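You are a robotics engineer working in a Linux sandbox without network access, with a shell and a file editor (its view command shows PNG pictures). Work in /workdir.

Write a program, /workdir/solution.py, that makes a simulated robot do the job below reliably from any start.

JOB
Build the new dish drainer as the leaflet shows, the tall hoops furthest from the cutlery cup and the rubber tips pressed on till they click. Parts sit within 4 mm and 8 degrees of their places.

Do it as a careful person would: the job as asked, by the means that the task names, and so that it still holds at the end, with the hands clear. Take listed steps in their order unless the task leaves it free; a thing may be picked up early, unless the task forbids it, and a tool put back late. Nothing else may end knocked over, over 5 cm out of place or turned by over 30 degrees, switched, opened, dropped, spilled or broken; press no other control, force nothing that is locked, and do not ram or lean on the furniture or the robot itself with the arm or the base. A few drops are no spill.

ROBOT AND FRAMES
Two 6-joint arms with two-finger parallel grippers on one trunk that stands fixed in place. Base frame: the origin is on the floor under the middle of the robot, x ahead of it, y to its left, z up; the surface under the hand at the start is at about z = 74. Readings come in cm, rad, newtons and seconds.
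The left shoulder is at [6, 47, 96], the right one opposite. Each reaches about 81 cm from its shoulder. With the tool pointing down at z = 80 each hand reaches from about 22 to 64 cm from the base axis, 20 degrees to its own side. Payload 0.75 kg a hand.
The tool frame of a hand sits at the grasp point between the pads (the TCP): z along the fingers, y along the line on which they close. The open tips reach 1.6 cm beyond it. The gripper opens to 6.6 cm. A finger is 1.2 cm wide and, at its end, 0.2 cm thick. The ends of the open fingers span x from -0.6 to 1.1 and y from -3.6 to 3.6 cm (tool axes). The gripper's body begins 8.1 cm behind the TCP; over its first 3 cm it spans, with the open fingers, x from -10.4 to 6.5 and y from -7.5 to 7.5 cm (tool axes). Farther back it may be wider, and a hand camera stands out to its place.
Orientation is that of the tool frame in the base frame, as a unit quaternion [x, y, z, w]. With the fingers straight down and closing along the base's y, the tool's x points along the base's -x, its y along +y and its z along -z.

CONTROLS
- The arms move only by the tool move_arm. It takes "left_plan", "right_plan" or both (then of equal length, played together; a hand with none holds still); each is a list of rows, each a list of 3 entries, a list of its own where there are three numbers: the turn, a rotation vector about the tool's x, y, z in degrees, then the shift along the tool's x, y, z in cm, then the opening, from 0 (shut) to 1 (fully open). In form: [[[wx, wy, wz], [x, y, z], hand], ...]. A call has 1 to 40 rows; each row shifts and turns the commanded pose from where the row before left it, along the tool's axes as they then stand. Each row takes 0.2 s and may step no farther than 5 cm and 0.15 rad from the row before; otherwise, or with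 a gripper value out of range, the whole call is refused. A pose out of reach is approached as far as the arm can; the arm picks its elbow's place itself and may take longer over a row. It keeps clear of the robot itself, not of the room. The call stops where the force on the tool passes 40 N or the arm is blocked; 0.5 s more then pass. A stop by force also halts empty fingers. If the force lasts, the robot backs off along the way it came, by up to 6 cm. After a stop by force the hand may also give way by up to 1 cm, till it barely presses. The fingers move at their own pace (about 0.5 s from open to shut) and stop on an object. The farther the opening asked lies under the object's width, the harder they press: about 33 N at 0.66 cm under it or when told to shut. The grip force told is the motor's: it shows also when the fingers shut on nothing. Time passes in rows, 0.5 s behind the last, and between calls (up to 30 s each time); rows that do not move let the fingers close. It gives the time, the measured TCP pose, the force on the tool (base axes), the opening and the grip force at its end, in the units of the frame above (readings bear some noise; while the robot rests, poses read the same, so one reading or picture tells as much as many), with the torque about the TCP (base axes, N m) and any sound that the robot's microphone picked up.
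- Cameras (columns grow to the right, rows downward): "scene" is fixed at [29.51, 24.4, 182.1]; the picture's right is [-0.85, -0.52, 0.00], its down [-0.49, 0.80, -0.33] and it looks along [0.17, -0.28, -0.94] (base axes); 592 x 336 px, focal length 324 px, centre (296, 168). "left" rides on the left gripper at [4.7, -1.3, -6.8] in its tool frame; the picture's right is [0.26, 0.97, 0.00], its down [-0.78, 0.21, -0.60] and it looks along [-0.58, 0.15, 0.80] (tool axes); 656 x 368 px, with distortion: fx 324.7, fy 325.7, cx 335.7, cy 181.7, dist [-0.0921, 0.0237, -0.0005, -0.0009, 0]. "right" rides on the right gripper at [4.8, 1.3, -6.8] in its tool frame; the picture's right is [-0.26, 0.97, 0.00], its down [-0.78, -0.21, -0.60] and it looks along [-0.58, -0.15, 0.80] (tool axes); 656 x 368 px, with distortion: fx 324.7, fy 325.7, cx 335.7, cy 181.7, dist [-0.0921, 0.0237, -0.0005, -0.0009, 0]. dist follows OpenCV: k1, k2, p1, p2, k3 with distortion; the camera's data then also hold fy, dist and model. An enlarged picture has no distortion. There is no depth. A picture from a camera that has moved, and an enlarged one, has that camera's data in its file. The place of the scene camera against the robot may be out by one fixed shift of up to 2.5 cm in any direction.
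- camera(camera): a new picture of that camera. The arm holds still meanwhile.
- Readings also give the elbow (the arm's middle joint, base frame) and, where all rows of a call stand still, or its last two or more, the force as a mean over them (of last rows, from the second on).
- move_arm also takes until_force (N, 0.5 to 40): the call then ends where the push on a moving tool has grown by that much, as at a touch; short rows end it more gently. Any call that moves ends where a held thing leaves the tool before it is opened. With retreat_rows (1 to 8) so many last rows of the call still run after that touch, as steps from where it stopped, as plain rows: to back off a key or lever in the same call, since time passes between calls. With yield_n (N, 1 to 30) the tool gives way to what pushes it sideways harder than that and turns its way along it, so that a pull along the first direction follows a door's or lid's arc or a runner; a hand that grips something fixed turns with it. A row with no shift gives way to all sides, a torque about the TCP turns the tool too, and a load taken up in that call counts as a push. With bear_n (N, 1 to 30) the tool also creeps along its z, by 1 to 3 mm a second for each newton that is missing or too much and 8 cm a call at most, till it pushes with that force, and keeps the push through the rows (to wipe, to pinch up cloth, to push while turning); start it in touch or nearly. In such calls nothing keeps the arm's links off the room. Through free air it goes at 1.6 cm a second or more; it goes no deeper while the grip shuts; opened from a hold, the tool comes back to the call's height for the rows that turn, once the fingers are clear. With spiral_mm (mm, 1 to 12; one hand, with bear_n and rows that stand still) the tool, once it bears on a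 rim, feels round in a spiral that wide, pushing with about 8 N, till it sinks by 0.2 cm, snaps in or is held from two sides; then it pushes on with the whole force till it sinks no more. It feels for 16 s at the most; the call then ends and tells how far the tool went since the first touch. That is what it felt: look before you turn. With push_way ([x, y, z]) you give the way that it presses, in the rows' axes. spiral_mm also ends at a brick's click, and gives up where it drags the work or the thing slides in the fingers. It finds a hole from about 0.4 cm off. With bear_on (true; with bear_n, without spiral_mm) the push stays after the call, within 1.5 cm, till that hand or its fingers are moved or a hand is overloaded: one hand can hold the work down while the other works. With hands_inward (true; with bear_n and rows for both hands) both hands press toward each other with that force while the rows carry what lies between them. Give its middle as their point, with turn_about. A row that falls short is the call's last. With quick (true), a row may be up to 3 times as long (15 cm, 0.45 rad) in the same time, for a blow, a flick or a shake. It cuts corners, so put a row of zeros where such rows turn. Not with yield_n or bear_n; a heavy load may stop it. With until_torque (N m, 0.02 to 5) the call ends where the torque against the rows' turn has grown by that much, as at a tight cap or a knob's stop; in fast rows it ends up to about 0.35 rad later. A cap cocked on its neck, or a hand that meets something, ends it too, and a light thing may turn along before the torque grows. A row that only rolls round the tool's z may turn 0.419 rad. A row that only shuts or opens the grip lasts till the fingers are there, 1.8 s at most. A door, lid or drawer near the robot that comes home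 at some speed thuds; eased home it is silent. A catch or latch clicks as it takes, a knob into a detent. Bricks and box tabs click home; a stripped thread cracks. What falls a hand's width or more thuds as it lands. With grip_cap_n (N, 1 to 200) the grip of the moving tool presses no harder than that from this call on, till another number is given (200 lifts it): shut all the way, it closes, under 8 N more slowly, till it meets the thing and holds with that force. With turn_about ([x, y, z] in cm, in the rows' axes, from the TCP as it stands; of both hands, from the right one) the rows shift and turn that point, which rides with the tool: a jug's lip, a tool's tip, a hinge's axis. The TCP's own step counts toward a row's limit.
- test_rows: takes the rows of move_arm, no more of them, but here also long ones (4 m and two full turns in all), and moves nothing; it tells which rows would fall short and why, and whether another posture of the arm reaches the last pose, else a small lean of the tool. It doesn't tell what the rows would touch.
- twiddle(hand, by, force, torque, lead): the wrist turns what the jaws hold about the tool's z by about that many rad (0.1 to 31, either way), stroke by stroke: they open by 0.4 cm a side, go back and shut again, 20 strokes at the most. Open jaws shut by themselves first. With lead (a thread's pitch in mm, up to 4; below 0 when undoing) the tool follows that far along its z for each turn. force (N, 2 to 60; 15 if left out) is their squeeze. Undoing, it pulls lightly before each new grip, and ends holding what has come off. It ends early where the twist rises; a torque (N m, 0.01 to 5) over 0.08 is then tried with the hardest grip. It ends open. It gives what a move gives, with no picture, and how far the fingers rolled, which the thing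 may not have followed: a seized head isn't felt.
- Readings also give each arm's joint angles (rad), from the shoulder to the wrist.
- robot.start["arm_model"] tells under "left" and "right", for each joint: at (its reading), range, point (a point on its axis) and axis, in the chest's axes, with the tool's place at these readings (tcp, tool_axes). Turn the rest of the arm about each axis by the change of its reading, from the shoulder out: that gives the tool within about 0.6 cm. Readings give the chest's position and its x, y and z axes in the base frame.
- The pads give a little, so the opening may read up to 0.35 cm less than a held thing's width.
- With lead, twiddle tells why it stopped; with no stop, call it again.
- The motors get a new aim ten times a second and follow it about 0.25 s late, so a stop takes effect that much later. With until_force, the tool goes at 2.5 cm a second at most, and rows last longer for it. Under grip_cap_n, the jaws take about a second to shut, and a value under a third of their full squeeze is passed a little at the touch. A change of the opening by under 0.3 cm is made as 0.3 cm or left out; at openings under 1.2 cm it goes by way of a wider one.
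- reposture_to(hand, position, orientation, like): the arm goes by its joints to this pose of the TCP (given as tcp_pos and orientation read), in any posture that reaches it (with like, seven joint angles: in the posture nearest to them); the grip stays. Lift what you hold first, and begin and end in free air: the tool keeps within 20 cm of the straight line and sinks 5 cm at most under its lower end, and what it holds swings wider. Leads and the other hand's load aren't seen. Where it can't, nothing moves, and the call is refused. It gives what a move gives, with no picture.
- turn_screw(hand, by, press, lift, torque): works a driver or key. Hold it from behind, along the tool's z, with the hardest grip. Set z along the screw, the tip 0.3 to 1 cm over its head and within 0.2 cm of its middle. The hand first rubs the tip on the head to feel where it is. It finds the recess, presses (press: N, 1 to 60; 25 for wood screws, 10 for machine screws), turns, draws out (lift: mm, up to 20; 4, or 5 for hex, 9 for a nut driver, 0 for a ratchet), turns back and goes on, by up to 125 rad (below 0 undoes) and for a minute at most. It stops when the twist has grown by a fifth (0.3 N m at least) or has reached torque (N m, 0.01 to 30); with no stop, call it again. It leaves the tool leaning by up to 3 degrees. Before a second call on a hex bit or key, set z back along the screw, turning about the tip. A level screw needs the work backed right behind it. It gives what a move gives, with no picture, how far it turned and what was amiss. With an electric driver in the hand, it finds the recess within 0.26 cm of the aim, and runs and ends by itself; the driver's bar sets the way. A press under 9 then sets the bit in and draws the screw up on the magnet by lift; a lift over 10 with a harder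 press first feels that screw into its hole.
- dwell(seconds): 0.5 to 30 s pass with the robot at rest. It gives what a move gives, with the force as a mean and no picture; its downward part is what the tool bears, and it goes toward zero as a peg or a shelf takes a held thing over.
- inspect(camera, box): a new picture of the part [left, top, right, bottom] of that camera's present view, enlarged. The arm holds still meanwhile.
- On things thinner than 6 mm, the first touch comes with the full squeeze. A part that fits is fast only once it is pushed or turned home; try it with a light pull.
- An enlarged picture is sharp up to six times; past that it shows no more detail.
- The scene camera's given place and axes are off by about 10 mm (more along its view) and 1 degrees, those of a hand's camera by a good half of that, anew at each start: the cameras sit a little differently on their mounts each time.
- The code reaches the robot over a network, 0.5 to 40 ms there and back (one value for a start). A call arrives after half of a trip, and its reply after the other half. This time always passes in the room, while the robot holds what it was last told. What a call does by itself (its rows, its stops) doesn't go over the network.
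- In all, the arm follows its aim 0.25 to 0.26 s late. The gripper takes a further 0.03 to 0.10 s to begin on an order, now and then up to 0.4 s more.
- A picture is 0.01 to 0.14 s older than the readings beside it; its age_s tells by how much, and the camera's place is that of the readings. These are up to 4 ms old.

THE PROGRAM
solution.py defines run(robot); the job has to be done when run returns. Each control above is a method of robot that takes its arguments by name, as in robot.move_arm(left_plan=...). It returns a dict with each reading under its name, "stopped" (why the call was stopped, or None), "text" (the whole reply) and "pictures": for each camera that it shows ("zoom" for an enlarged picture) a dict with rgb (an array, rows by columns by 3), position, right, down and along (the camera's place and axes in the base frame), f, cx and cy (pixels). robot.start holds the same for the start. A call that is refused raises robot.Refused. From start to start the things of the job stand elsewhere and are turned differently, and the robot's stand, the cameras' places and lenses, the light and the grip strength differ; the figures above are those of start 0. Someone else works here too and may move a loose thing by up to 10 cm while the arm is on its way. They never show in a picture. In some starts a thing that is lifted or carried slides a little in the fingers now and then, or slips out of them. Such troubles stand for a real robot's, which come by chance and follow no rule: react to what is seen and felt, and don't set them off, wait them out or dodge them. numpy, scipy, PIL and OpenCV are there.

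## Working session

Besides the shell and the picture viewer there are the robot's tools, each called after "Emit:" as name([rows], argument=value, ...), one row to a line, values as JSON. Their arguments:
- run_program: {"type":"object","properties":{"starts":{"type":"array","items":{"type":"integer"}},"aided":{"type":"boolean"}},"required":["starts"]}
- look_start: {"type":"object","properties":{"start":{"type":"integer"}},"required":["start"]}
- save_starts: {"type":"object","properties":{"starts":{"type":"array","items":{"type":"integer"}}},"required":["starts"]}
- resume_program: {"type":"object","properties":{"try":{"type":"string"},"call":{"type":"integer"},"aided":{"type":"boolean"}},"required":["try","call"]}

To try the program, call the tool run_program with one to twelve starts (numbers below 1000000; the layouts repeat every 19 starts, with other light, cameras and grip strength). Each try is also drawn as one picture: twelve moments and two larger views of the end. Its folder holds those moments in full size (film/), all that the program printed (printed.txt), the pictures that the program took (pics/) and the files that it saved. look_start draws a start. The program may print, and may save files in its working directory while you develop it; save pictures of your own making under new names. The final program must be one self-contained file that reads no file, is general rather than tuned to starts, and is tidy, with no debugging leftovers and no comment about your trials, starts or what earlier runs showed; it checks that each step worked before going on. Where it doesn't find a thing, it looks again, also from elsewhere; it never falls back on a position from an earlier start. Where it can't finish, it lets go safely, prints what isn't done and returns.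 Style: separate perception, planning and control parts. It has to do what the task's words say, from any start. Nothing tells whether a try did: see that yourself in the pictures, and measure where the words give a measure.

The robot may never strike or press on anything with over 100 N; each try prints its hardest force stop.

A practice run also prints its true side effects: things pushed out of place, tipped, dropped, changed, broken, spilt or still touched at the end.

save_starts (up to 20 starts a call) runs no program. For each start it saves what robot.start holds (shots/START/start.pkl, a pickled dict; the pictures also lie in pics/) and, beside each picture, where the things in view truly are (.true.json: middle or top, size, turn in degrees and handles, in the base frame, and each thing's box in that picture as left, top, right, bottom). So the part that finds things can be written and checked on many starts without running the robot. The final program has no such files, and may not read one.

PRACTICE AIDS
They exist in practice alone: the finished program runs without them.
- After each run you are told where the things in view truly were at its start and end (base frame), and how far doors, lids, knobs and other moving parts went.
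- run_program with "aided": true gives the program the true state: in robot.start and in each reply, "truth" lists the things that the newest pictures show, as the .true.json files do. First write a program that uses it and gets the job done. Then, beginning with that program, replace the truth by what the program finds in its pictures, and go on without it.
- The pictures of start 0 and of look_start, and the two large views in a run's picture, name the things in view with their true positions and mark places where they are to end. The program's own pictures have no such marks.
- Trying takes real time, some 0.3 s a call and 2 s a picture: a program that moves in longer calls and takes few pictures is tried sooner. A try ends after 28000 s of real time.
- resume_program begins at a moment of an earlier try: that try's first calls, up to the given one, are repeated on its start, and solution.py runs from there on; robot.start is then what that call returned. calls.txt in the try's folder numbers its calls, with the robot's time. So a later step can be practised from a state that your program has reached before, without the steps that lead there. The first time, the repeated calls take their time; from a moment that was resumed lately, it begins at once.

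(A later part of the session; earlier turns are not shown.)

```bash
cd /workdir; cat src/76_handler.py
```

```text
# ======================================================================================
# Control: handling parts
# ======================================================================================
TCP = np.zeros((1, 3))


def cornered(corner, tilt, aside, twist=0.0):
    """Tilts a box down toward this corner of its bottom, shifts it that way, by so much along both of its sides, and twists it."""
    way = np.sign(corner) * (1, 1, 0)
    return pose(rot_z(twist) @ rotation(tilt * cross(Z, way)), corner + aside * way) @ pose(None, -corner)


class Handler:
    """Picks parts up, passes them from hand to hand, sets them down and puts them in their seats."""

    def __init__(self, world, mover, inspector):
        self.world, self.mover, self.inspector = world, mover, inspector

    def _grip(self, arm, part, grasp):
        """Goes in from the stand-off and shuts the jaws on the part."""
        tool = part.pose @ grasp.frame
        arm.glide(backed(tool, STAND_OFF * 0.65), 5)
        arm.settle(backed(tool, STAND_OFF * 0.6), TCP, 0.1)
        arm.glide(tool, 3)
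        if np.linalg.norm(arm.miss(tool, TCP)) > 0.7 or arm.settle(tool, TCP, 0.12, tries=3) > 0.3:
            raise Trouble(f"the fingers did not get round the {part.kind.name}")
        if not max(grasp.width - 0.55, 0.08) < arm.grip() < grasp.width + 0.35:
            arm.set_jaws(grasp.opening)
            raise Trouble(f"the fingers did not close on the {part.kind.name}")

    def _let_go(self, part, seat=None):
        arm, opening = part.holder, part.grasp.opening
        part.pass_to(None, seat=seat)
        arm.bear(arm.q, 0)
        arm.set_jaws(opening)
        arm.glide(backed(arm.tool, STAND_OFF), 4)
        self.mover.withdraw(arm)

    def _approach(self, arm, part, grasp):
        """Takes the open hand to the stand-off before a part."""
        tool = part.pose @ grasp.frame
        ready = backed(tool, STAND_OFF)
        self.mover.withdraw(arm)
        arm.set_jaws(grasp.opening)
        self.mover.bring(arm, Space(self.world, arm, others=[]).way_out(ready, Z, grasp.opening), [ready, tool])
        arm.glide(ready, 8)

    def pick(self, part, hold):
        arm, grasp = hold.arm, hold.grasp
        part.pose = hold.frame
        self._approach(arm, part, grasp)
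        if not self.inspector.glance(arm, part):
            self.inspector.at_rest(arm, part)
            self._approach(arm, part, grasp)
        self._grip(arm, part, grasp)
        part.home = part.pose
        part.pass_to(arm, grasp)
        arm.glide(shifted(arm.tool, 2.5 * Z), 4)
        self.mover.withdraw(arm)

    def hand_over(self, part, hold):
        giver, taker, grasp = part.holder, hold.arm, hold.grasp
        self.mover.bring(giver, hold.frame @ inverse(part.relative))
        self.inspector.in_hand(part)
        if hands_apart(part.grasp.moved(inverse(part.relative)), grasp, giver.hand) < 0.3:
            raise Trouble(f"the {part.kind.name} has slid in the fingers")
        tool = part.pose @ grasp.frame
        taker.set_jaws(grasp.opening)
        self.mover.bring(taker, Space(self.world, taker).way_out(tool, -tool[:3, 2], grasp.opening, STAND_OFF))
        self._grip(taker, part, grasp)
        opening = part.grasp.opening
        part.pass_to(taker, grasp)
        giver.set_jaws(opening)
        giver.glide(Space(self.world, giver).way_out(giver.tool, -giver.tool[:3, 2], opening, STAND_OFF), 5)

    def _over(self, part, frame, height):
        """The tool pose that holds the part so high over this pose."""
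        return shifted(frame, height * Z) @ inverse(part.relative)

    def _stops(self, part, frame):
        """Tool poses on the way down to this pose of the part, and on the way off without it."""
        there = self._over(part, frame, 0)
        return [shifted(backed(there, back), rise * Z) for back in (0, STAND_OFF) for rise in (0, 6, 12)]

    def _bring_over(self, part, frame, height):
        arm, low = part.holder, self._over(part, frame, height)
        self.mover.bring(arm, Space(self.world, arm, others=[]).way_out(low, Z, arm.opening), self._stops(part, frame))

    def _check_in_hand(self, part, frame):
        """Measures how the part sits in the fingers, and gives up the way to frame if that has changed much."""
        before = part.relative
        self.inspector.in_hand(part)
        if np.linalg.norm(apply(before, part.body.marks) - apply(part.relative, part.body.marks), axis=1).max() > 1.2:
            raise Trouble(f"the {part.kind.name} has slid in the fingers")
        self.mover.make_room(part.holder, self._stops(part, frame))

    def set_down(self, part, hold):
        arm = part.holder
        self._bring_over(part, hold.frame, 3)
        self._check_in_hand(part, hold.frame)
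        arm.glide(self._over(part, hold.frame, 0.6), 5)
        arm.glide(self._over(part, hold.frame, -0.1), 2)
        part.pose = hold.frame
        self._let_go(part)
        self.inspector.at_rest(arm.partner, part)

    def put_away(self, part):
        """Gets rid of a held part, with no look at how it sits in the fingers."""
        plan = Planner(self.world, part, None).way_down()
        if not plan.way:
            raise Trouble(f"no place was found to lay the {part.kind.name} down")
        self._bring_over(part, plan.second.frame, 3)
        part.holder.glide(self._over(part, plan.second.frame, 0.15), 3)
        self._let_go(part)

    def draw_deck(self, hold, distance):
        """Takes the deck by its ledge and draws it so far toward the robot. It turns a little as it comes."""
        world, arm, ledge = self.world, hold.arm, Part(self.world, LEDGE, hold.frame)
        self._approach(arm, ledge, hold.grasp)
        self._grip(arm, ledge, hold.grasp)
        start, way = arm.tool, -world.deck[:3, 1]
        q = arm.chain.reach(shifted(start, distance * way))
        for force in range(0, 22, 3):
            arm.bear(q, force, way)
            if (arm.tool - start)[:3, 3] @ way > distance - 0.5:
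                break
        arm.bear(arm.q, 0)
        shift = (arm.tool - start)[:3, 3] * (1, 1, 0)
        world.deck = shifted(world.deck @ LEDGE_PLACE, shift) @ pose(rot_z(-0.035 * shift @ way)) @ inverse(LEDGE_PLACE)
        arm.set_jaws(hold.grasp.opening)
        arm.glide(backed(arm.tool, STAND_OFF), 4)
        self.inspector.deck(arm)

    def _goal(self, part, seat):
        """The seat's pose, turned as the part is."""
        return min(self.world.seat_pose(seat) @ turns(part.kind), key=lambda frame: gap(frame, part.pose)[1])

    def _offset(self, part, goal):
        """How far the part's feet are beside their places, and how high over them."""
        offsets = apply(part.pose, part.body.feet) - apply(goal, part.body.feet)
        return np.linalg.norm(offsets[:, :2], axis=1).max(), offsets[:, 2].mean()

    def _line_up(self, part, goal):
        """Comes down in short steps till the part is just over its seat and in line with it."""
        arm, depth = part.holder, part.kind.depth
        for tolerance in (0.07, 0.09, 0.12, 0.15, 0.19, 0.23):
            arm.glide(self._over(part, goal, depth + 1.5), 5)
            for height in (1.1, 0.8, 0.55, 0.35):
                arm.follow([arm.chain.reach(self._over(part, goal, depth + height))], 0.15, learn=0.6)
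            if self._offset(part, goal)[0] < tolerance:
                break
        return self._offset(part, goal)[0]

    def _sink(self, part, goal, height, enough):
        """Lowers a part toward this height. If it is held up above enough, it is pressed straight down so that its seat
        can guide it. Tells whether it got that low."""
        arm = part.holder
        arm.glide(self._over(part, goal, height), 3)
        for force in (4, 7):
            if (reached := self._offset(part, goal)[1]) > enough:
                arm.bear(arm.chain.reach(self._over(part, goal, reached)), force)
        return self._offset(part, goal)[1] < enough

    def _lower(self, part, goal):
        """Lowers a part into its seat as far as it goes freely. Tells whether it is in, and has not swung past it."""
        self._line_up(part, goal)
        start, depth = self._offset(part, goal)[1], part.kind.depth
        stages = [(start - 0.9, start - 0.7)] + [(height, height + 0.8) for height in np.arange(depth - 2.0, 0.5, -2.2)]
        if not all(self._sink(part, goal, *stage) for stage in stages):
            return False
        self._sink(part, goal, -0.35, 0.45)
        part.holder.relax()
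        self.inspector.held(part, 0.2)
        self.mover.make_room(part.holder, self._stops(part, goal))
        aside, height = self._offset(part, goal)
        return aside < 0.7 and height < 0.9

    def _entry(self, part, goal, dip):
        """The corner by which a tub goes in, and its tilt: firmly held, steep, and with room for the hand."""
        arm, space = part.holder, Space(self.world, part.holder, others=[], loaded=False)

        def rating(entry):
            corner, tilt = entry
            q = arm.chain.reach(self._over(part, goal @ cornered(corner, tilt, 0.1), dip))
            way = unit(apply(goal, corner) - goal[:3, 3])
            firmness = way @ (0.3 * (arm.tool - part.pose)[:3, 3] + 0.2 * unit(arm.tool[:3, 3] - arm.chain.shoulder))
            return 4 * min(space.clearance(q, arm.opening), 10 * arm.chain.room(q), 0.3) + firmness + 8 * tilt

        tilts = [tilt for tilt in (0.06, 0.09) if tilt * part.body.high[2] < 0.5]
        return max(itertools.product(part.body.feet, tilts), key=rating)

    def _tip_in(self, part, goal):
        """Brings a tub in by one corner, moves that into the corner of the frame, and presses it there while the tub is
        righted with a wiggle. Tells whether it has gone down."""
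        arm, dip = part.holder, part.kind.depth - 0.7
        corner, tilt = self._entry(part, goal, dip)
        self._line_up(part, goal @ cornered(corner, tilt, -0.3))
        for aside in (-0.3, 0.3):
            arm.glide(self._over(part, goal @ cornered(corner, tilt, aside), dip), 2)
        push = goal[:3, :3] @ [*1.5 * np.sign(corner[:2]), -4]
        for share, twist in [(1, 0), (0.4, 0), (0.3, 0.03), (0.2, -0.03), (0, 0)]:
            arm.glide(self._over(part, goal @ cornered(corner, share * tilt, 0.1, twist), 0), 2.4, push)
        return self._offset(part, goal)[1] < 0.55

    def _press(self, part, goal):
        """Presses a tip harder and harder, bringing it back in line as it drifts, till it clicks. Tells whether it did."""
        arm, snaps, aim = part.holder, part.holder.snaps, goal
        self._line_up(part, goal)
        arm.glide(self._over(part, goal, 0.5), 3)
        for force in (6, 10, 14, 18, 22) if self._offset(part, goal)[1] < 1.3 else ():
            aside, height = self._offset(part, goal)
            if arm.snaps > snaps or aside > 0.6 or force > 10 and height > 0.9:
                break
            aim = shifted(aim, (aside > 0.3) * (goal - part.pose)[:3, 3] * (0.5, 0.5, 0))
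            arm.bear(arm.chain.reach(self._over(part, aim, 0)), force)
        if arm.snaps == snaps:
            # The tip may yet click as the hand eases off. It then takes the post along, which has to go down again.
            arm.glide(self._over(part, goal, 0.9), 2)
            if arm.snaps > snaps:
                arm.glide(self._over(part, goal, 0.1), 2)
        return arm.snaps > snaps

    def insert(self, part, seat, hold):
        arm, observer, height = part.holder, part.holder.partner, part.kind.depth + 2
        self._bring_over(part, hold.frame, height)
        if seat.base:
            self.inspector.at_rest(observer, seat.base.part)
        elif self.inspector.deck(observer) > 1.0:
            raise Trouble("the deck has been moved")
        arm.glide(self._over(part, self._goal(part, seat), height + 3), 8)
        self._check_in_hand(part, self._goal(part, seat))
        goal = self._goal(part, seat)
        put_in = self._press if part.kind is TIP else self._tip_in if part.body.hollow else self._lower
        if not put_in(part, shifted(goal, 0.12 * (part.mishaps > 1) * rot_z(2.4 * part.mishaps) @ X)):
            arm.glide(shifted(arm.tool, (height - self._offset(part, goal)[1]) * Z), 4)
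            raise Trouble(f"the {part.kind.name} did not go in")
        part.pose, seat.part = goal, part
        self._let_go(part, seat)
        self.inspector.at_rest(observer, part)
```

```bash
cd /workdir; cat src/72_mover.py src/56_plan.py src/50_world.py
```

```text
# ======================================================================================
# Control: moving through free air
# ======================================================================================
class Mover:
    """Takes the arms from place to place, clear of the things and of each other."""

    def __init__(self, world):
        self.world = world

    def withdraw(self, arm):
        """Takes an arm out from among the things: an empty hand first back along its fingers, then up and inward."""
        space = Space(self.world, arm)
        inward = unit(Z + unit(arm.chain.shoulder - arm.tool[:3, 3]))
        ways = [(0.9, -arm.tool[:3, 2], STAND_OFF)] * (not self.world.held_by(arm)) + [(0.8 * ROOMY, Z, 17), (0.9, inward, 10)]
        for wanted, direction, most in ways:
            if space.clearance(arm.q, arm.opening) < wanted:
                arm.glide(space.way_out(arm.tool, direction, arm.opening, most=most), 7)

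    def travel(self, arm, q):
        """Goes to these readings. Tells whether there was a way."""
        if not arm.in_step:
            arm.synchronise()
        path = Route(Space(self.world, arm), arm.q, q, arm.opening).waypoints()
        if path is not None and abs(q - arm.q).max() > 0.002:
            arm.trim *= 0.3
            arm.follow(path, 0.7 if self.world.held_by(arm) else 1.0, pause=1, learn=0.5)
            arm.in_step &= bool(abs(arm.q - q).max() < 0.03)
        return path is not None

    def park(self, arm):
        """Takes an arm up and to its own side."""
        self.withdraw(arm)
        for x, y, z in [(30, 40, 34), (24, 46, 38), (38, 34, 38)]:
            if self.travel(arm, arm.chain.reach(pose(axes(-Z, Y), [x, -y * SIDE[arm.hand], self.world.table + z]))):
                return
        raise Trouble(f"the {arm.hand} arm finds no way aside")

    def make_room(self, arm, tools):
        """Takes the other arm aside if it is idle and would be near this one at any of these poses."""
        other, things = arm.partner, [*self.world.parts, DECK]
        near, alone = Space(self.world, arm, things), Space(self.world, arm, things, [])
        postures = [] if self.world.held_by(other) else arm.chain.reach(np.array(tools))
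        if any(near.clearance(q, arm.opening) < alone.clearance(q, arm.opening) for q in postures):
            self.park(other)

    def bring(self, arm, tool, onward=()):
        """Goes to this pose; the other arm makes room for that, and for going on to the onward poses."""
        other, q = arm.partner, arm.chain.reach(tool)
        self.withdraw(arm)
        self.make_room(arm, [tool, *onward])
        for aside in [other] * (not self.world.held_by(other)) + [arm]:
            if self.travel(arm, q):
                return
            self.park(aside)
        if not self.travel(arm, q):
            raise Trouble(f"the {arm.hand} arm finds no free way")
# ======================================================================================
# Planning: how a part gets to its place
# ======================================================================================
# A part is held by first, and goes to second by this way: "insert", "rest" or "pass".
Plan = collections.namedtuple("Plan", "cost first way second")
NO_PLAN = Plan(np.inf, None, None, None)


def cheapest(plans):
    return min(plans, key=lambda plan: plan.cost, default=NO_PLAN)


def hold_on_deck(world, arm):
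    """The best hold of this arm on the deck's ledge."""
    stances = Stances(Space(world, arm, others=[]), grasps(LEDGE), world.deck @ LEDGE_PLACE)
    hold = min(map(stances.hold, range(len(stances.choices))), key=lambda hold: hold.cost + hold.grasp.skew)
    if hold.frame is None:
        raise Trouble("the deck cannot be reached")
    return hold


class Planner:
    """Plans the way of one part to a pose: in one hand, from hand to hand, or by a rest on the table."""

    PASS_COST, REST_COST = 1.6, 2.5

    def __init__(self, world, part, goal, hold=None):
        self.world, self.part, self.goal, self.kind = world, part, goal, part.kind
        self.spaces = {hand: Space(world, arm, [part], [], loaded=False) for hand, arm in world.arms.items()}
        self.all = grasps(part.kind)
        if part.holder and not hold:
            hold = Hold(0.0, part.holder, part.grasp.moved(inverse(part.relative)), part.pose)
        self.starts = {hold.arm.hand: InAir(hold.arm, [hold.grasp], hold.frame)} if hold else self._stances(part.pose)

    def _ratings(self, choices, share):
        """The costs of these grasps, with this share of their skew. After mishaps, other grasps get their chance."""
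        chance = np.random.default_rng(self.part.mishaps).uniform(0, max(self.part.mishaps - 1, 0), len(choices))
        return np.array([grasp.risk + share * grasp.skew for grasp in choices]) + chance * (len(choices) > 1)

    def _stances(self, frame):
        choices = grasps_when_fallen(self.kind) if fallen(frame) else self.all
        return {hand: Stances(space, choices, frame, 0.1 * fallen(frame)) for hand, space in self.spaces.items()}

    def _carry(self, starts, frame, way):
        """The best plan that takes the part to frame in one hand."""
        best = NO_PLAN
        for hand, firsts in starts.items():
            seconds = Stances(self.spaces[hand], firsts.choices, frame, 0.15 if self.part.holder else 0.0)
            extras = self._ratings(firsts.choices, 1)
            bounds = extras + firsts.least + seconds.least
            for index in np.argsort(bounds):
                if bounds[index] >= best.cost - 0.1:
                    break
                second = seconds.hold(index)
                if extras[index] + second.cost < best.cost:
                    first = firsts.hold(index)
                    best = cheapest([best, Plan(extras[index] + first.cost + second.cost, first, way, second)])
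        return best

    def meeting(self, first, second):
        """A pose of the part in the air at which the arms of these two holds can both grip it, or None."""
        holds = (first, second)
        a, b = (hold.grasp.frame for hold in holds)
        own = pose(axes(a[:3, 2] + b[:3, 2] + 1e-3 * a[:3, 0], a[:3, 2] - b[:3, 2]), (a[:3, 3] + b[:3, 3]) / 2)
        frames = np.array([pose(rot_z(yaw) @ rot_x(roll) @ axes(bearing(0, tilt), Y * SIDE[first.arm.hand]), [x, 0, 0])
                           for yaw in (-0.4, 0, 0.4) for roll in (-0.4, 0, 0.4) for tilt in np.arange(-0.6, 2.0, 0.3)
                           for x in self.world.leaflet[0, 3] - np.array([12, 6, 0])]) @ inverse(own)
        frames[:, 2, 3] += self.world.table + 23
        postures = [hold.arm.chain.reach(frames @ np.array([hold.grasp.frame, backed(hold.grasp.frame, 9)])[:, None])
                    for hold in holds]
        room = np.min([hold.arm.chain.room(qs).min(axis=0) for hold, qs in zip(holds, postures)], axis=0)
        costs = sum(0.1 * qs[0, :, 3] ** 2 + 0.02 * qs[0, :, 5] ** 2 for qs in postures) - 2 * np.minimum(room, 0.45)
        for k in [k for k in np.argsort(costs) if room[k] > 0.08][:25]:
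            stands = [(qs[0, k], hold.grasp.opening) for hold, qs in zip(holds, postures)]
            if all(self.spaces[hold.arm.hand].roomy(*stand) for hold, stand in zip(holds, stands)):
                if Space(self.world, second.arm, self.world.parts, first.arm.shape(*stands[0])).clearance(*stands[1]) > 0.3:
                    return frames[k]
        return None

    def _pairs(self, firsts, seconds, extras):
        """Pairs of holds whose hands come from different sides, each with its cost so far; roughly the cheapest first."""
        own, first_extras = np.array([grasp.frame for grasp in firsts.choices])[:, None, None], self._ratings(firsts.choices, 0.1)
        frames = turns(self.kind)[::max(1, self.kind.turns // 12)] @ np.array([grasp.frame for grasp in self.all])[:, None]
        spread = np.arccos(np.clip(np.sum(frames[..., :3, 2] * own[..., :3, 2], axis=-1), -1, 1))
        apart = np.linalg.norm(frames[..., :3, 3] - own[..., :3, 3], axis=-1) * np.sin(spread / 2)
        costs = self.PASS_COST + first_extras[:, None, None] + extras[:, None] + 0.8 * np.maximum(1.3 - spread, 0)
        bounds = np.where((spread > 0.7) & (apart > 1.5), costs + firsts.least[:, None, None] + seconds.least[:, None], np.inf)
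        order = np.argsort(bounds, axis=None)[:np.isfinite(bounds).sum()]
        for i, k, turn in zip(*np.unravel_index(order, bounds.shape)):
            second = seconds.hold(k)
            if np.isfinite(second.cost) and np.isfinite((first := firsts.hold(i)).cost):
                yield (bounds[i, k, turn], costs[i, k, turn] + first.cost + second.cost,
                       first, second._replace(grasp=second.grasp.moved(frames[k, turn])))

    def _pass(self, firsts, seconds, extras, limit):
        """The best plan that costs less than limit and passes the part from one hand to the other."""
        best, patience = NO_PLAN._replace(cost=limit), 6000
        for bound, cost, first, second in self._pairs(firsts, seconds, extras):
            if bound >= best.cost - 0.2 or patience < 0:
                break
            if cost < best.cost - 0.1:
                clearance = hands_apart(first.grasp, second.grasp, first.arm.hand)
                cost, patience = cost + 1.5 * (1.5 - clearance) ** 2, patience - (8 if best.way else 1)
                if clearance > 0.5 and cost < best.cost:
                    frame, patience = self.meeting(first, second), patience - 20
                    best = best if frame is None else Plan(cost, first, "pass", second._replace(frame=frame))
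        return best if best.way else NO_PLAN

    def _passes(self, limit):
        for hand, firsts in self.starts.items():
            yield self._pass(firsts, Stances(self.spaces[OTHER[hand]], self.all, self.goal), self._ratings(self.all, 1), limit)

    def _relays(self):
        """Plans that pass the part to the other hand, only to take it back with a better grasp."""
        random = np.random.default_rng(0)
        for _, (hand, firsts) in itertools.product(range(6), self.starts.items()):
            extras = self._ratings(self.all, 0) + random.exponential(20, len(self.all))
            there = self._pass(firsts, InAir(self.world.arms[OTHER[hand]], self.all), extras, np.inf)
            if there.way and (back := Planner(self.world, self.part, self.goal, there.second).plan(roundabout=False)).way:
                yield there._replace(cost=there.cost + back.cost)

    def _set_downs(self, turn, room=19.0):
        """Plans that set the part down, so turned against the deck, on the free table in front of that."""
        world, corners = self.world, self.kind.body.corners @ turn.T
        low, high = corners.min(axis=0), corners.max(axis=0)
        for u, v in sorted(itertools.product((0, -5, 5, -10, 10), (2.5, 4)), key=lambda spot: abs(spot[0]) - spot[1]):
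            spot = world.deck @ pose(turn, [u - (low[0] + high[0]) / 2, -12 - v - high[1], -low[2]])
            outline = apply(spot, self.kind.body.box)
            if outline[:, 0].min() > world.leaflet[0, 3] - room and all(
                    body.clearance(frame, outline, 9) > 2.3 for body, frame in world.things([self.part])):
                if (down := self._carry(self.starts, spot, "rest")).way:
                    yield down

    def _rests(self):
        """Plans that stand the part on the table, where a hand can take it on."""
        for down in self._set_downs(np.eye(3)):
            if (on := self._carry(self._stances(down.second.frame), self.goal, "insert")).way:
                yield down._replace(cost=self.REST_COST + down.cost + on.cost)

    def _layings(self):
        """Plans that lay a fallen part on its side, at a place and in a direction from which it can be taken on."""
        for yaw, side in itertools.product(np.radians(range(0, 360, 45)), (rot_x(np.pi / 2), rot_y(np.pi / 2))):
            if self.kind.body.hollow or side[0, 0] > 0.5:
                for down in itertools.islice(self._set_downs(rot_z(yaw) @ side), 0, None, 3):
                    on = copy.copy(self)
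                    on.starts = self._stances(down.second.frame)
                    if (onward := on.plan(roundabout=False)).way:
                        yield down._replace(cost=self.REST_COST + down.cost + onward.cost)

    def way_down(self):
        """The plan that gets a held part out of the hand: back to where it was taken from, or onto the table, either as it
        rests best or as it hangs from a hand that points down."""
        if (back := self._carry(self.starts, self.part.home, "rest")).way:
            return back
        rests = [np.eye(3)] if self.kind.stands else [rot_x(np.pi / 2), rot_x(-np.pi / 2)]
        hanging = [rot_y(pitch) @ axes(-Z, Y) @ self.part.relative[:3, :3] for pitch in (0, 0.5, -0.5)]
        yaws = [rot_z(yaw) for yaw in np.radians([0, 180, 90, 270, 45, 135, 225, 315])]
        return next((down for turn in rests + hanging for yaw in yaws for down in self._set_downs(yaw @ turn, 20.7)), NO_PLAN)

    def plan(self, limit=np.inf, roundabout=True):
        """The best plan, if it costs less than limit. Roundabout ways are sought only where there is no other."""
        best = self._carry(self.starts, self.goal, "insert")
        if self.kind is not TIP and min(best.cost, limit) > self.PASS_COST + 0.5:
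            best = cheapest([best, *self._passes(min(best.cost, limit))])
        if self.kind.stands and min(best.cost, limit) > self.REST_COST + 1.5:
            best = cheapest([best, *itertools.islice(self._rests(), 2)])
        if roundabout and np.isinf(min(best.cost, limit)):
            best = next(itertools.chain(self._relays() if self.kind is not TIP else (),
                                        self._layings() if fallen(self.part.pose) else ()), NO_PLAN)
        return best
# ======================================================================================
# Planning: what is where, and free ways through it
# ======================================================================================
ROOMY = 2.4
OVER_THE_TABLE = Body([("deck", block((20, -80, 0), (90, 80, TABLE_Z + 13.5)))])


def travel_cost(start, end):
    return np.sum(abs(end - start) * [1, 1, 1, 0.5, 0.5, 0.3], axis=-1)


class Part:
    """One part of the kit: lying loose, held by an arm, or placed on the deck or on a carrier, which is another part."""

    def __init__(self, world, kind, frame):
        self.world, self.kind, self.body = world, kind, kind.body
        self.holder, self.grasp, self.placed, self.carrier = None, None, False, None
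        self.relative, self.home, self.mishaps = frame, frame, 0

    @property
    def base(self):
        if self.placed:
            return self.carrier.pose if self.carrier else self.world.deck
        return self.holder.tool if self.holder else np.eye(4)

    @property
    def pose(self):
        return self.base @ self.relative

    @pose.setter
    def pose(self, frame):
        self.relative = inverse(self.base) @ frame

    def pass_to(self, holder, grasp=None, seat=None):
        frame = self.pose
        self.holder, self.grasp, self.placed = holder, grasp, seat is not None
        self.carrier = seat.base.part if seat and seat.base else None
        self.pose = frame


class World:
    """The arms, the deck and the parts. Until it is surveyed, anything may stand anywhere on the table."""

    def __init__(self, arms):
        self.arms, self.parts = arms, []
        self.table, self.deck, self.leaflet = TABLE_Z, None, None
        self.surveyed = False

    def held_by(self, arm):
        return next((part for part in self.parts if part.holder is arm), None)

    def seat_pose(self, seat):
        return (seat.base.part.pose if seat.base else self.deck) @ seat.relative

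    def things(self, without=()):
        """The (body, pose) pairs of the parts and the deck's fittings."""
        parts = [(part.body, part.pose) for part in self.parts
                 if part not in without and not (part.carrier and part.carrier in without)]
        return parts + [(DECK, self.deck)] * (self.deck is not None and DECK not in without)

    def robot_in_view(self, arm, q):
        """What of the robot may show in this arm's camera when it stands at readings q."""
        return [(finger_body(arm.opening), arm.chain.tool(q)), (PLATFORM, np.eye(4)), *arm.partner.shape()]


class Space:
    """What one arm, and the part that it may carry, has to keep clear of."""

    # Room to be left in addition by the three links, the palm, the fingers and a carried part.
    EXTRA = (1.2, 1.2, 0.8, 0.6, 0.0, 0.0)

    def __init__(self, world, arm, without=(), others=None, loaded=True):
        self.arm, self.floor, held = arm, world.table + TRAY_FLOOR, world.held_by(arm)
        self.carried = (held.body, held.relative) if held and loaded else None
        things = world.things([*without, held]) + (arm.partner.shape() if others is None else others)
        self.clouds = [apply(frame, body.cloud) for body, frame in things]
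        self.lows = np.array([cloud.min(axis=0) for cloud in self.clouds]).reshape(-1, 3)
        self.highs = np.array([cloud.max(axis=0) for cloud in self.clouds]).reshape(-1, 3)
        solids = [(body, np.eye(4)) for body in [PLATFORM, TRUNK] + [OVER_THE_TABLE] * (not world.surveyed)]
        anchor = world.deck if world.leaflet is None else world.leaflet
        solids += [(DECK_PLATE, world.deck), (LEAFLET, anchor)] * (anchor is not None)
        self.solids = [(body, inverse(frame)) for body, frame in solids]
        self.walls = (-57, 57) if anchor is None else np.clip(anchor[1, 3] + np.array([-60, 60]), [-62, 57], [-57, 62])

    def clearance(self, q, opening, enough=ROOMY):
        things = self.arm.shape(q, opening)
        if self.carried:
            things.append((self.carried[0], things[-1][1] @ self.carried[1]))
        placed = [apply(frame, body.corners) for body, frame in things]
        folded = 3 * (things[1][0].distances(apply(inverse(things[1][1]), placed[3])).min() - 0.4)
        ends, across = np.vstack(placed[2:]), np.vstack(placed[1:])[:, 1]
        spare = np.repeat(np.subtract(0.7, 2 * np.array(self.EXTRA[2:len(placed)])), list(map(len, placed[2:])))
        least = min(enough, folded, (ends[:, 2] - self.floor + spare).min(), across.min() - self.walls[0], self.walls[1] - across.max(),
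                    *((body.distances(apply(back, ends)) + spare).min() for body, back in self.solids))
        for (body, frame), corners, extra in zip(things, placed, self.EXTRA):
            near = np.all((self.lows < corners.max(axis=0) + least + extra)
                          & (self.highs > corners.min(axis=0) - least - extra), axis=1)
            if least > 0 and near.any():
                points = np.vstack([self.clouds[k] for k in np.nonzero(near)[0]])
                least = body.clearance(frame, points, least + extra) - extra
        return least

    def roomy(self, q, opening):
        return self.clearance(q, opening) > ROOMY - 0.01

    def way_out(self, tool, direction, opening, least=0.0, most=17.0):
        """The nearest pose in this direction that is roomy, or else the roomiest that can be reached along it."""
        chain, best = self.arm.chain, (-np.inf, tool)
        last = chain.reach(tool)
        tightest = min(self.clearance(last, opening), 0.6) - 0.4
        for distance in np.arange(least, most + 0.1):
            there = shifted(tool, direction * distance)
            q = chain.reach(there)
            if chain.room(q) < min(chain.room(last), -0.03) or abs(q - last).max() > 0.8:
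                break
            last, clearance = q, self.clearance(q, opening)
            if clearance > best[0] - 0.02:
                best = (clearance, there)
            if not tightest < clearance < ROOMY - 0.01:
                break
        return best[1]


class Route:
    """A way through a space. It keeps about as clear as its ends are; where an end is tight, it soon gains room."""

    def __init__(self, space, start, end, opening):
        self.space, self.ends, self.opening = space, np.array([start, end]), opening
        self.margins = np.array([0.85 * space.clearance(q, opening) - 0.05 for q in self.ends])
        self.wanted = max(self.margins.min(), 0.5)

    @staticmethod
    def _sweep(start, end):
        """About how far the hand goes between these readings."""
        return np.sum(abs(end - start) * [60, 60, 50, 25, 30, 13], axis=-1)

    def _free(self, q):
        need = min(self.wanted, *self.margins + 0.1 * self._sweep(self.ends, q))
        return self.space.clearance(q, self.opening, need + 0.01) >= need

    def _passable(self, start, end):
        count = int(self._sweep(start, end) / max(1.7 * self.wanted, 1.2)) + 1
        shares = sorted(np.arange(1, count + 1) / count, key=lambda share: abs(share - 0.5))
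        return all(self._free(start + (end - start) * share) for share in shares)

    def _shortened(self, path):
        """The waypoints after the first, without those that can be skipped."""
        k = next(k for k in range(len(path) - 1, 0, -1) if k == 1 or self._passable(path[0], path[k]))
        return [path[k]] + (self._shortened(path[k:]) if k + 1 < len(path) else [])

    def waypoints(self):
        """The straight way if it is free. Otherwise ways are grown from both ends till they meet."""
        if self._passable(*self.ends):
            return [self.ends[1]]
        random, trees = np.random.default_rng(0), [[[end]] for end in self.ends]
        for attempt in range(500):
            own, other = trees[attempt % 2], trees[1 - attempt % 2]
            branch = own[random.integers(len(own))]
            q = branch[-1] + random.normal(size=6) * [0.2, 0.15, 0.25, 0.15, 0.25, 0.2] * min(attempt / 20, 1)
            q += random.uniform(0, 0.3) * (other[0][0] - branch[-1]) - random.uniform(0, 0.25) * np.eye(6)[1]
            if self.space.arm.chain.room(q) > 0 and self._free(q) and self._passable(branch[-1], q):
                own.append([*branch, q])
                nearest = min(other, key=lambda twig: travel_cost(q, twig[-1]))
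                if self._passable(q, nearest[-1]):
                    path = own[-1] + nearest[::-1]
                    return self._shortened(path[::-1] if attempt % 2 else path)
        return None
```

```bash
cd /workdir; cat src/00_head.py src/46_search.py src/54_grasps.py; cat build.py
```

```text
"""Builds the dish drainer with two arms, in the order of its leaflet.

Lengths are in cm and angles in rad; poses are 4 x 4 matrices in the base frame.
"""
import collections
import contextlib
import copy
import functools
import itertools

import cv2
import numpy as np
from scipy import ndimage
from scipy.optimize import least_squares
from scipy.spatial import ConvexHull, cKDTree
from scipy.spatial.transform import Rotation

HANDS = ("left", "right")
OTHER = {"left": "right", "right": "left"}
SIDE = {"left": -1, "right": 1}
X, Y, Z = np.eye(3)
FULL_OPENING = 6.6


class Trouble(Exception):
    """A step did not come out as it should."""


class Lost(Trouble):
    """A part is not where it was thought to be."""

    def __init__(self, part):
        super().__init__(f"the {part.kind.name} is not where it was")
        self.part = part
# ======================================================================================
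# Perception: finding parts
# ======================================================================================
def spread_out(places, scores, count, cell=2.0, most=20):
    """Indices of the best scores, with no more than most of them from one cell of space."""
    order = np.argsort(-scores)
    cells = np.floor(places[order] / cell) @ [1, 1e3, 1e6]
    grouped = np.argsort(cells, kind="stable")
    ranks = np.arange(len(cells)) - np.searchsorted(cells[grouped], cells[grouped])
    return order[np.sort(grouped[ranks < most])[:count]]


class Search:
    """Finds parts in a box by how surely their materials fill its cells in several views at once."""

    CELL = 0.35
    CONTRAST = {"black": 1.0, "beech": 0.5, "teal": 0.7}

    def __init__(self, views, low, high, table):
        self.views, self.low, self.table = views, np.asarray(low, float), table
        self.random = np.random.default_rng(0)
        cells = np.stack(np.meshgrid(*map(np.arange, low, high, [self.CELL] * 3), indexing="ij"), axis=-1)
        self.pixels = [view.project(cells).astype(np.float32) for view in views]
        self.scales = [view.focal[0] / np.linalg.norm(cells.mean(axis=(0, 1, 2)) - view.pose[:3, 3]) for view in views]

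    def _filling(self, material, width):
        """From 0 to 1 for each cell: how surely it lies in a thing of this material that is no wider than width."""
        sums = 0
        for view, pixels, scale in zip(self.views, self.pixels, self.scales):
            hidden = (view.cover[..., 1] >= 0) & (view.cover[..., 1] != MATERIALS.index("deck"))
            free = 1 - cv2.dilate(hidden.astype(np.uint8), np.ones((5, 5))).astype(np.float32)
            free[[0, -1]] = free[:, [0, -1]] = 0
            tone = cv2.GaussianBlur(view.tone(material), (0, 0), 0.8)
            rise = cv2.morphologyEx(tone, cv2.MORPH_TOPHAT, np.ones((int(width * scale) | 1,) * 2))
            sums = sums + sample(np.dstack([np.clip(rise / self.CONTRAST[material] * 1.5 - 0.5, 0, 1) * free, free]), pixels)
        return sums[..., 0] / (sums[..., 1] + 0.7)

    def _scores(self, fillings, body, turns, places):
        total = 0
        for material, points in body.core.items():
            cells = ((points @ turns.swapaxes(1, 2) + (places - self.low)[:, None]) / self.CELL + 1.5).astype(int)
            filling = fillings[material]
            total = total + filling.take(np.ravel_multi_index(cells.T, filling.shape, mode="clip")).sum(axis=0)
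        return total / sum(map(len, body.core.values()))

    def _proposals(self, body, upright):
        """Poses at which the body is well filled, the best first."""
        width = 3.0 * np.sort(body.high - body.low)[0] + 1.5 if len(body.pieces) > 1 else 1.8 * np.median(body.high - body.low)
        fillings = {material: np.pad(self._filling(material, width), 1) for material in body.core}
        material, points = max(body.core.items(), key=lambda item: len(item[1]))
        seeds = (np.argwhere(fillings[material] > 0.4) - 1) * self.CELL + self.low
        if not len(seeds):
            return []
        random, count = self.random, 60000
        turns = Rotation.from_rotvec(np.outer(random.uniform(-np.pi, np.pi, count), Z))
        if not upright:
            rests = Rotation.from_rotvec(np.array([0 * X, X, -X, Y, -Y, 2 * X]) * np.pi / 2)[random.integers(6, size=count)]
            turns = turns * Rotation.from_rotvec(random.normal(size=(count, 3)) * random.uniform(0, 0.8, (count, 1)) ** 2) * rests
        turns = turns.as_matrix()
        places = random.choice(seeds, count) - np.einsum("nij,nj->ni", turns, random.choice(points, count))
        free = np.array([0, 0, 1, 1, 1, 0] if upright else [1] * 6)
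        if upright:
            places[:, 2] = self.table + TRAY_FLOOR
        scores = self._scores(fillings, body, turns, places)
        best = spread_out(places + turns @ body.middle, scores, 600)
        turns, places, scores = turns[best], places[best], scores[best]
        for size in np.geomspace(0.6, 0.1, 60):
            steps = random.normal(size=(len(best), 6)) * free * np.repeat([0.2, 1], 3) * size
            new_turns = Rotation.from_rotvec(steps[:, :3]).as_matrix() @ turns
            new_places = places + steps[:, 3:] + (turns - new_turns) @ body.middle
            new_scores = self._scores(fillings, body, new_turns, new_places)
            better = new_scores > scores
            turns[better], places[better], scores[better] = new_turns[better], new_places[better], new_scores[better]
        middles, chosen = places + turns @ body.middle, []
        for k in np.argsort(-scores):
            near = np.linalg.norm(middles[chosen] - middles[k], axis=1) < 1.5
            if scores[k] > 0.3 and not np.any(near & (turns[chosen, :, 2] @ turns[k, :, 2] > 0.8)):
                chosen.append(k)
        return [pose(turns[k], places[k]) for k in chosen]

    def stand(self, points, around, things):
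        """The level pose near around at which these points are best filled with black, apart from known things."""
        for view in self.views:
            covered(view, things)
        reach, best = round(12 / self.CELL), (-np.inf, around)
        filling = np.pad(self._filling("black", 3.0), [(2 * reach, 2 * reach)] * 2 + [(0, 0)])
        for turn in np.radians(np.arange(-30, 31)):
            frame = around @ pose(rot_z(turn))
            cells = ((apply(frame, points) - self.low) / self.CELL + 0.5).astype(int) + [reach, reach, 0]
            scores = sum(filling[x:x + 2 * reach + 1, y:y + 2 * reach + 1, z] for x, y, z in cells)
            if scores.max() > best[0]:
                cell = np.unravel_index(scores.argmax(), scores.shape)
                best = (scores.max(), shifted(frame, np.r_[np.subtract(cell, reach) * self.CELL, 0]))
        return best[1]

    def _fit(self, kind, guess, upright):
        """The fit of a part near this guess. One that is partly right is taken as the next guess."""
        body, best = kind.body, None
        for _ in range(4):
            if upright:
                subject = Subject(body, guess, guess, (0.03, 0.03, 0.1, 0.4, 0.4, 0.1), guess[2, 3] + holder_height(kind))
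            else:
                subject = Subject(body, guess, guess @ pose(None, body.middle), (min(1 / body.size, 0.3),) * 3 + (0.4,) * 3, 0)
            fit = Fit(self.views, subject)
            if best and fit.quality < best.quality + 0.02:
                break
            best, guess = fit, fit.pose
            if not 0.2 < fit.quality < 0.8:
                break
        return best

    def find(self, kind, most, things, upright):
        """The poses of up to so many parts of this kind, apart from these known (body, pose) pairs."""
        for view in self.views:
            covered(view, things)
        body, found = kind.body, []
        guesses = self._proposals(body, True)[:2 * most + 6] + ([] if upright else self._proposals(body, False)[:2 * most + 20])
        fits = [self._fit(kind, guess, upright) for guess in guesses]
        ratings = {fit: fit.quality * (min(fit.evenness / 0.6, 1) if kind is POST else 1) for fit in fits if fit.quality}
        for fit in sorted(ratings, key=lambda fit: -ratings[fit] - 0.05 * body.hollow * fit.pose[2, 2]):
            core = apply(fit.pose, np.vstack(list(body.core.values())))
            taken = np.any([other.distances(apply(inverse(frame), core)) < 0
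                            for other, frame in things + [(body, frame) for frame in found]], axis=0)
            if ratings[fit] > (0.72 if fallen(fit.pose) else 0.53) and fit.doubt < 0.4 and taken.mean() < 0.1:
                found.append(fit.pose)
        return found[:most]
# ======================================================================================
# Planning: grasps
# ======================================================================================
STAND_OFF = 4.5


class Grasp:
    """A tool pose in a part's frame. Risk rates how surely it holds, skew how badly it suits putting the part in."""

    def __init__(self, kind, frame, width, risk=0.0, skew=0.0):
        self.kind, self.frame, self.width, self.risk, self.skew = kind, frame, width, risk, skew
        self.opening = min(width + 1.25, FULL_OPENING)

    def moved(self, frame):
        """The same grasp, taken as sound, at another pose in the part's frame."""
        grasp = Grasp(self.kind, frame, self.width, self.risk, self.skew)
        grasp.fits = True
        return grasp

    def hand(self, hand, back=0.0):
        frame = backed(self.frame, back)
        return [(palm_body(hand), frame), (finger_body(self.opening), frame)]

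    def fits(self):
        """Whether the open hand gets there without touching the part."""
        return all(body.clearance(frame, self.kind.body.cloud, 1.0) > 0.25
                   for hand, back in [("left", 0), ("right", 0), ("left", STAND_OFF / 2)] for body, frame in self.hand(hand, back))


def pinches(kind, point, outward, along, width, pitches, leans=(0,), risk=0.0, depths=(0.4, 1.0)):
    """Grasps of this point that come from outward, leaned about along and pitched toward it by these degrees."""
    for leaned, pitch, flip, depth in itertools.product(np.radians(leans), np.radians(pitches), (1, -1), depths):
        closing = cross(along, outward)
        turn = rotation(along * leaned) @ rotation(-closing * pitch) @ axes(-outward, flip * closing)
        slant = np.arccos(np.clip(-turn[2, 2], -1, 1))
        yield Grasp(kind, pose(turn, point) @ pose(None, [-0.15, 0, -depth]), width, risk + 0.5 * (depth - 0.4),
                    0.6 * slant ** 2 + 3 * turn[2, 1] ** 2 + 0.12 * np.hypot(*point[:2]))


@functools.cache
def grasps(kind):
    """All grasps of a kind of part, but for those that its turns give."""
    top, wire, wide = kind.body.high[2], 0.55, range(-60, 61, 15)
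    leans, flat = (-30, -15, 0, 15, 30), (-90, -60, 60, 90)
    if kind in (TALL_HOOP, LOW_HOOP):
        bar, slope = top - wire / 2, unit([1, 0, 1])
        sites = [([x, 0, bar], Z, X, wire, wide, leans) for x in (0, 1.2, 2.3)]
        sites += [([2.5, 0, bar - 2] + 2 * slope, slope, cross(Y, slope), wire, range(-45, 46, 15), (0,), 0.2),
                  ([4.5, 0, bar - 3], X, Z, wire, range(-45, 46, 15), (0,), 0.3)]
        sites += [(*site, wire, (-40, -20, 0, 20, 40), flat, 0.5, (1.4,)) for site in [([0, 0, bar], Z, X), ([4.5, 0, bar - 3.5], X, Z)]]
    elif kind is HANDLE:
        sites = [([x, 0, top - 0.8], Z, X, 1.6, wide, leans) for x in (0, 1.6, 3.1)]
        sites += [([x, 0, top - 0.8], Z, X, 1.6, (-40, -20, 0, 20, 40), flat, 0.3, (1.1,)) for x in (0, 2.5)]
    elif kind is POST:
        sites = [([0, 0, z], X, Z, 1.36, range(-45, 91, 15), (0,), 0.0, (0.4, 1.15)) for z in (10.2, 8.5, 6.3, 3.8)]
    elif kind is TIP:
        sites = [([0, 0, 1.15], X, Z, 1.86, range(-60, 91, 10), (0,), 0.0, (0.9, 1.15))]
    elif kind is LEDGE:
        sites = [([0, 0, top], Z, X, 0.33, range(-45, 46, 15), (0,), 0.0, (0.85,))]
    elif kind is DIVIDER:
        sites = [([x, 0, top - 0.9], Z, X, 0.36, range(-75, 76, 15)) for x in (0, 0.8)]
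        sites += [([1.5, 0, z], X, Z, 0.36, range(-45, 46, 15), (0,), 0.2) for z in (2.0, 5.5)]
        sites += [([0, 0, z], Y, Z, 4.8, range(-45, 46, 15), (0,), 0.6, (1.5,)) for z in (3.0, 5.0)]
    else:
        x, y, z = kind.body.high - [0.15, 0.15, 0.6]
        fine, depths = range(-60, 61, 5 if kind is DISH else 15), (1.2,) if kind is DISH else (0.3, 1.0)
        sites = [([share * x, 0, z], Z, X, 2 * y + 0.3, fine, (0,), 0.0, depths) for share in (0, 0.3, 0.6)]
        sites += [([x, share * y, z], Z, Y, 0.3, fine, (0,), 0.3, depths) for share in (-0.55, 0, 0.55)]
        sites += [([share * x, y, z], Z, X, 0.3, fine, (0,), 0.3, depths) for share in (-0.55, 0, 0.55)]
    return [grasp for site in sites for grasp in pinches(kind, *site)]


@functools.cache
def grasps_when_fallen(kind):
    """All grasps of a kind of part, with those that suit it when it lies on its side or upside down."""
    top, slight, flat = kind.body.high[2], (-40, -20, 0, 20, 40), [*range(-135, -44, 15), *range(45, 136, 15)]
    if kind in (TALL_HOOP, LOW_HOOP):
        places = [([x, 0, top - 0.275], Z, X) for x in (0, 2)] + [([4.5, 0, z], X, Z) for z in (1.2, top - 2.8)]
        sites = [(*place, 0.55, slight, flat, 0.5, (1.4,)) for place in places]
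    elif kind is HANDLE:
        sites = [([x, 0, top - 0.8], Z, X, 1.6, slight, flat, 0.3, (1.1,)) for x in (0, 3)]
        sites += [([5.5, 0, 1.5], X, Z, 0.55, slight, flat, 0.8, (1.4,))]
    elif kind is POST:
        sites = [([0, 0, z], X, Z, 1.36, range(-60, 61, 15), (0,), 0.2, (1.35,)) for z in (10.2, 8.5, 6.3, 3.8, 1.2)]
    elif kind is TIP:
        sites = [([0, 0, 1.0], X, Z, 1.86, range(-90, 91, 10), (0,), 0.2, (1.15, 1.35))]
    elif kind is DIVIDER:
        sites = [([0, 0, z], Y, Z, 4.8, range(-30, 31, 15), (0,), 0.7, (1.55,)) for z in (1.2, 7.0)]
    else:
        length, width = 2 * kind.body.high[:2]
        sites = [([x, 0, 0.8], -Z, X, width, range(-45, 46, 15), (0,), 0.5, (0.6,)) for x in (0, length / 3)]
        sites += [([length / 2 - 0.8, 0, top / 2], X, Z, width, range(-45, 46, 15), (0,), 0.5, (0.6,))]
    return grasps(kind) + [grasp for site in sites for grasp in pinches(kind, *site)]


def turns(kind):
    return np.array([pose(rot_z(2 * np.pi * k / kind.turns)) for k in range(kind.turns)])


def hands_apart(first, second, hand):
    """How far two hands stay from each other while a part goes from the first grasp, of this hand, to the second."""
    least = 1.5
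    for back, other_back in [(0, 0), (0, STAND_OFF / 2), (STAND_OFF / 2, 0), (0, STAND_OFF), (STAND_OFF, 0)]:
        for (body, frame), extra in zip(first.hand(hand, back), (0.6, 0.0)):
            points = np.vstack([apply(at, other.cloud) for other, at in second.hand(OTHER[hand], other_back)])
            least = body.clearance(frame, points, least + extra) - extra
            if least < 0:
                return least
    return least


# An arm with a grasp on a part that has the pose frame.
Hold = collections.namedtuple("Hold", "cost arm grasp frame")


class Stances:
    """The ways in which one arm can grip a part at one pose, or let it go there. Slack is granted to a grasp once taken."""

    def __init__(self, space, choices, frame, slack=0.0):
        kind, chain, self.tightest = choices[0].kind, space.arm.chain, 0.15 - slack
        self.space, self.choices, self.frames, self.holds = space, choices, frame @ turns(kind), {}
        tools = self.frames @ np.array([grasp.frame for grasp in choices])[:, None]
        stops = np.array([tools] * 6)
        for stop, (back, rise) in zip(stops, [(0, 0), (0.5, 0), (1, 0), (0, 3), (0, kind.depth + 6), (1, 5)]):
            stop[..., :3, 3] += rise * Z - back * STAND_OFF * tools[..., :3, 2]
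        self.postures = chain.reach(stops)
        room = chain.room(self.postures).min(axis=0)
        lowest = (tools[..., 2, :3] @ finger_body(2.0).corners.T).min(axis=-1) + tools[..., 2, 3]
        usable = ((room > 0.01 - 0.15 * slack) & (abs(self.postures - self.postures[0]).max(axis=(0, -1)) < 0.9 + slack)
                  & (lowest > apply(frame, kind.body.corners)[:, 2].min() - 0.1 - 2 * slack))
        self.strain = np.where(usable, 3 * np.maximum(0.25 - room, 0) + 0.06 * self.postures[0, ..., 3] ** 2, np.inf)
        self.least = self.strain.min(axis=1)

    def hold(self, index):
        """The best hold with this one of the grasps; its cost is infinite if there is none."""
        if index not in self.holds:
            grasp = self.choices[index]
            best = Hold(np.inf, self.space.arm, grasp, None)
            for turn in np.argsort(self.strain[index]):
                if self.strain[index, turn] > best.cost - 0.2 or np.isinf(self.strain[index, turn]) or not grasp.fits:
                    break
                clearance = 0.9
                for q in self.postures[:4, index, turn]:
                    clearance = self.space.clearance(q, grasp.opening, clearance) if clearance > self.tightest else -1.0
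                cost = self.strain[index, turn] + 4 * (0.9 - clearance) ** 2
                if clearance > self.tightest and cost < best.cost:
                    best = Hold(cost, self.space.arm, grasp, self.frames[turn])
            self.holds[index] = best
        return self.holds[index]


class InAir:
    """Like Stances, for a part in the air: there the arm is free to use any of these grasps."""

    def __init__(self, arm, choices, frame=None):
        self.arm, self.choices, self.frame, self.least = arm, choices, frame, np.zeros(len(choices))

    def hold(self, index):
        return Hold(0.0 if self.choices[index].fits else np.inf, self.arm, self.choices[index], self.frame)
import glob, sys
parts=[open(f).read().strip('\n') for f in sorted(glob.glob('/workdir/src/*.py'))]
src='\n\n\n'.join(parts)+'\n'
open('/workdir/dev/core.py','w').write(src)
if len(sys.argv)>1:
    src+='\n\n'+'\n'.join(open(f).read() for f in sys.argv[1:])
open('/workdir/solution.py','w').write(src)
```

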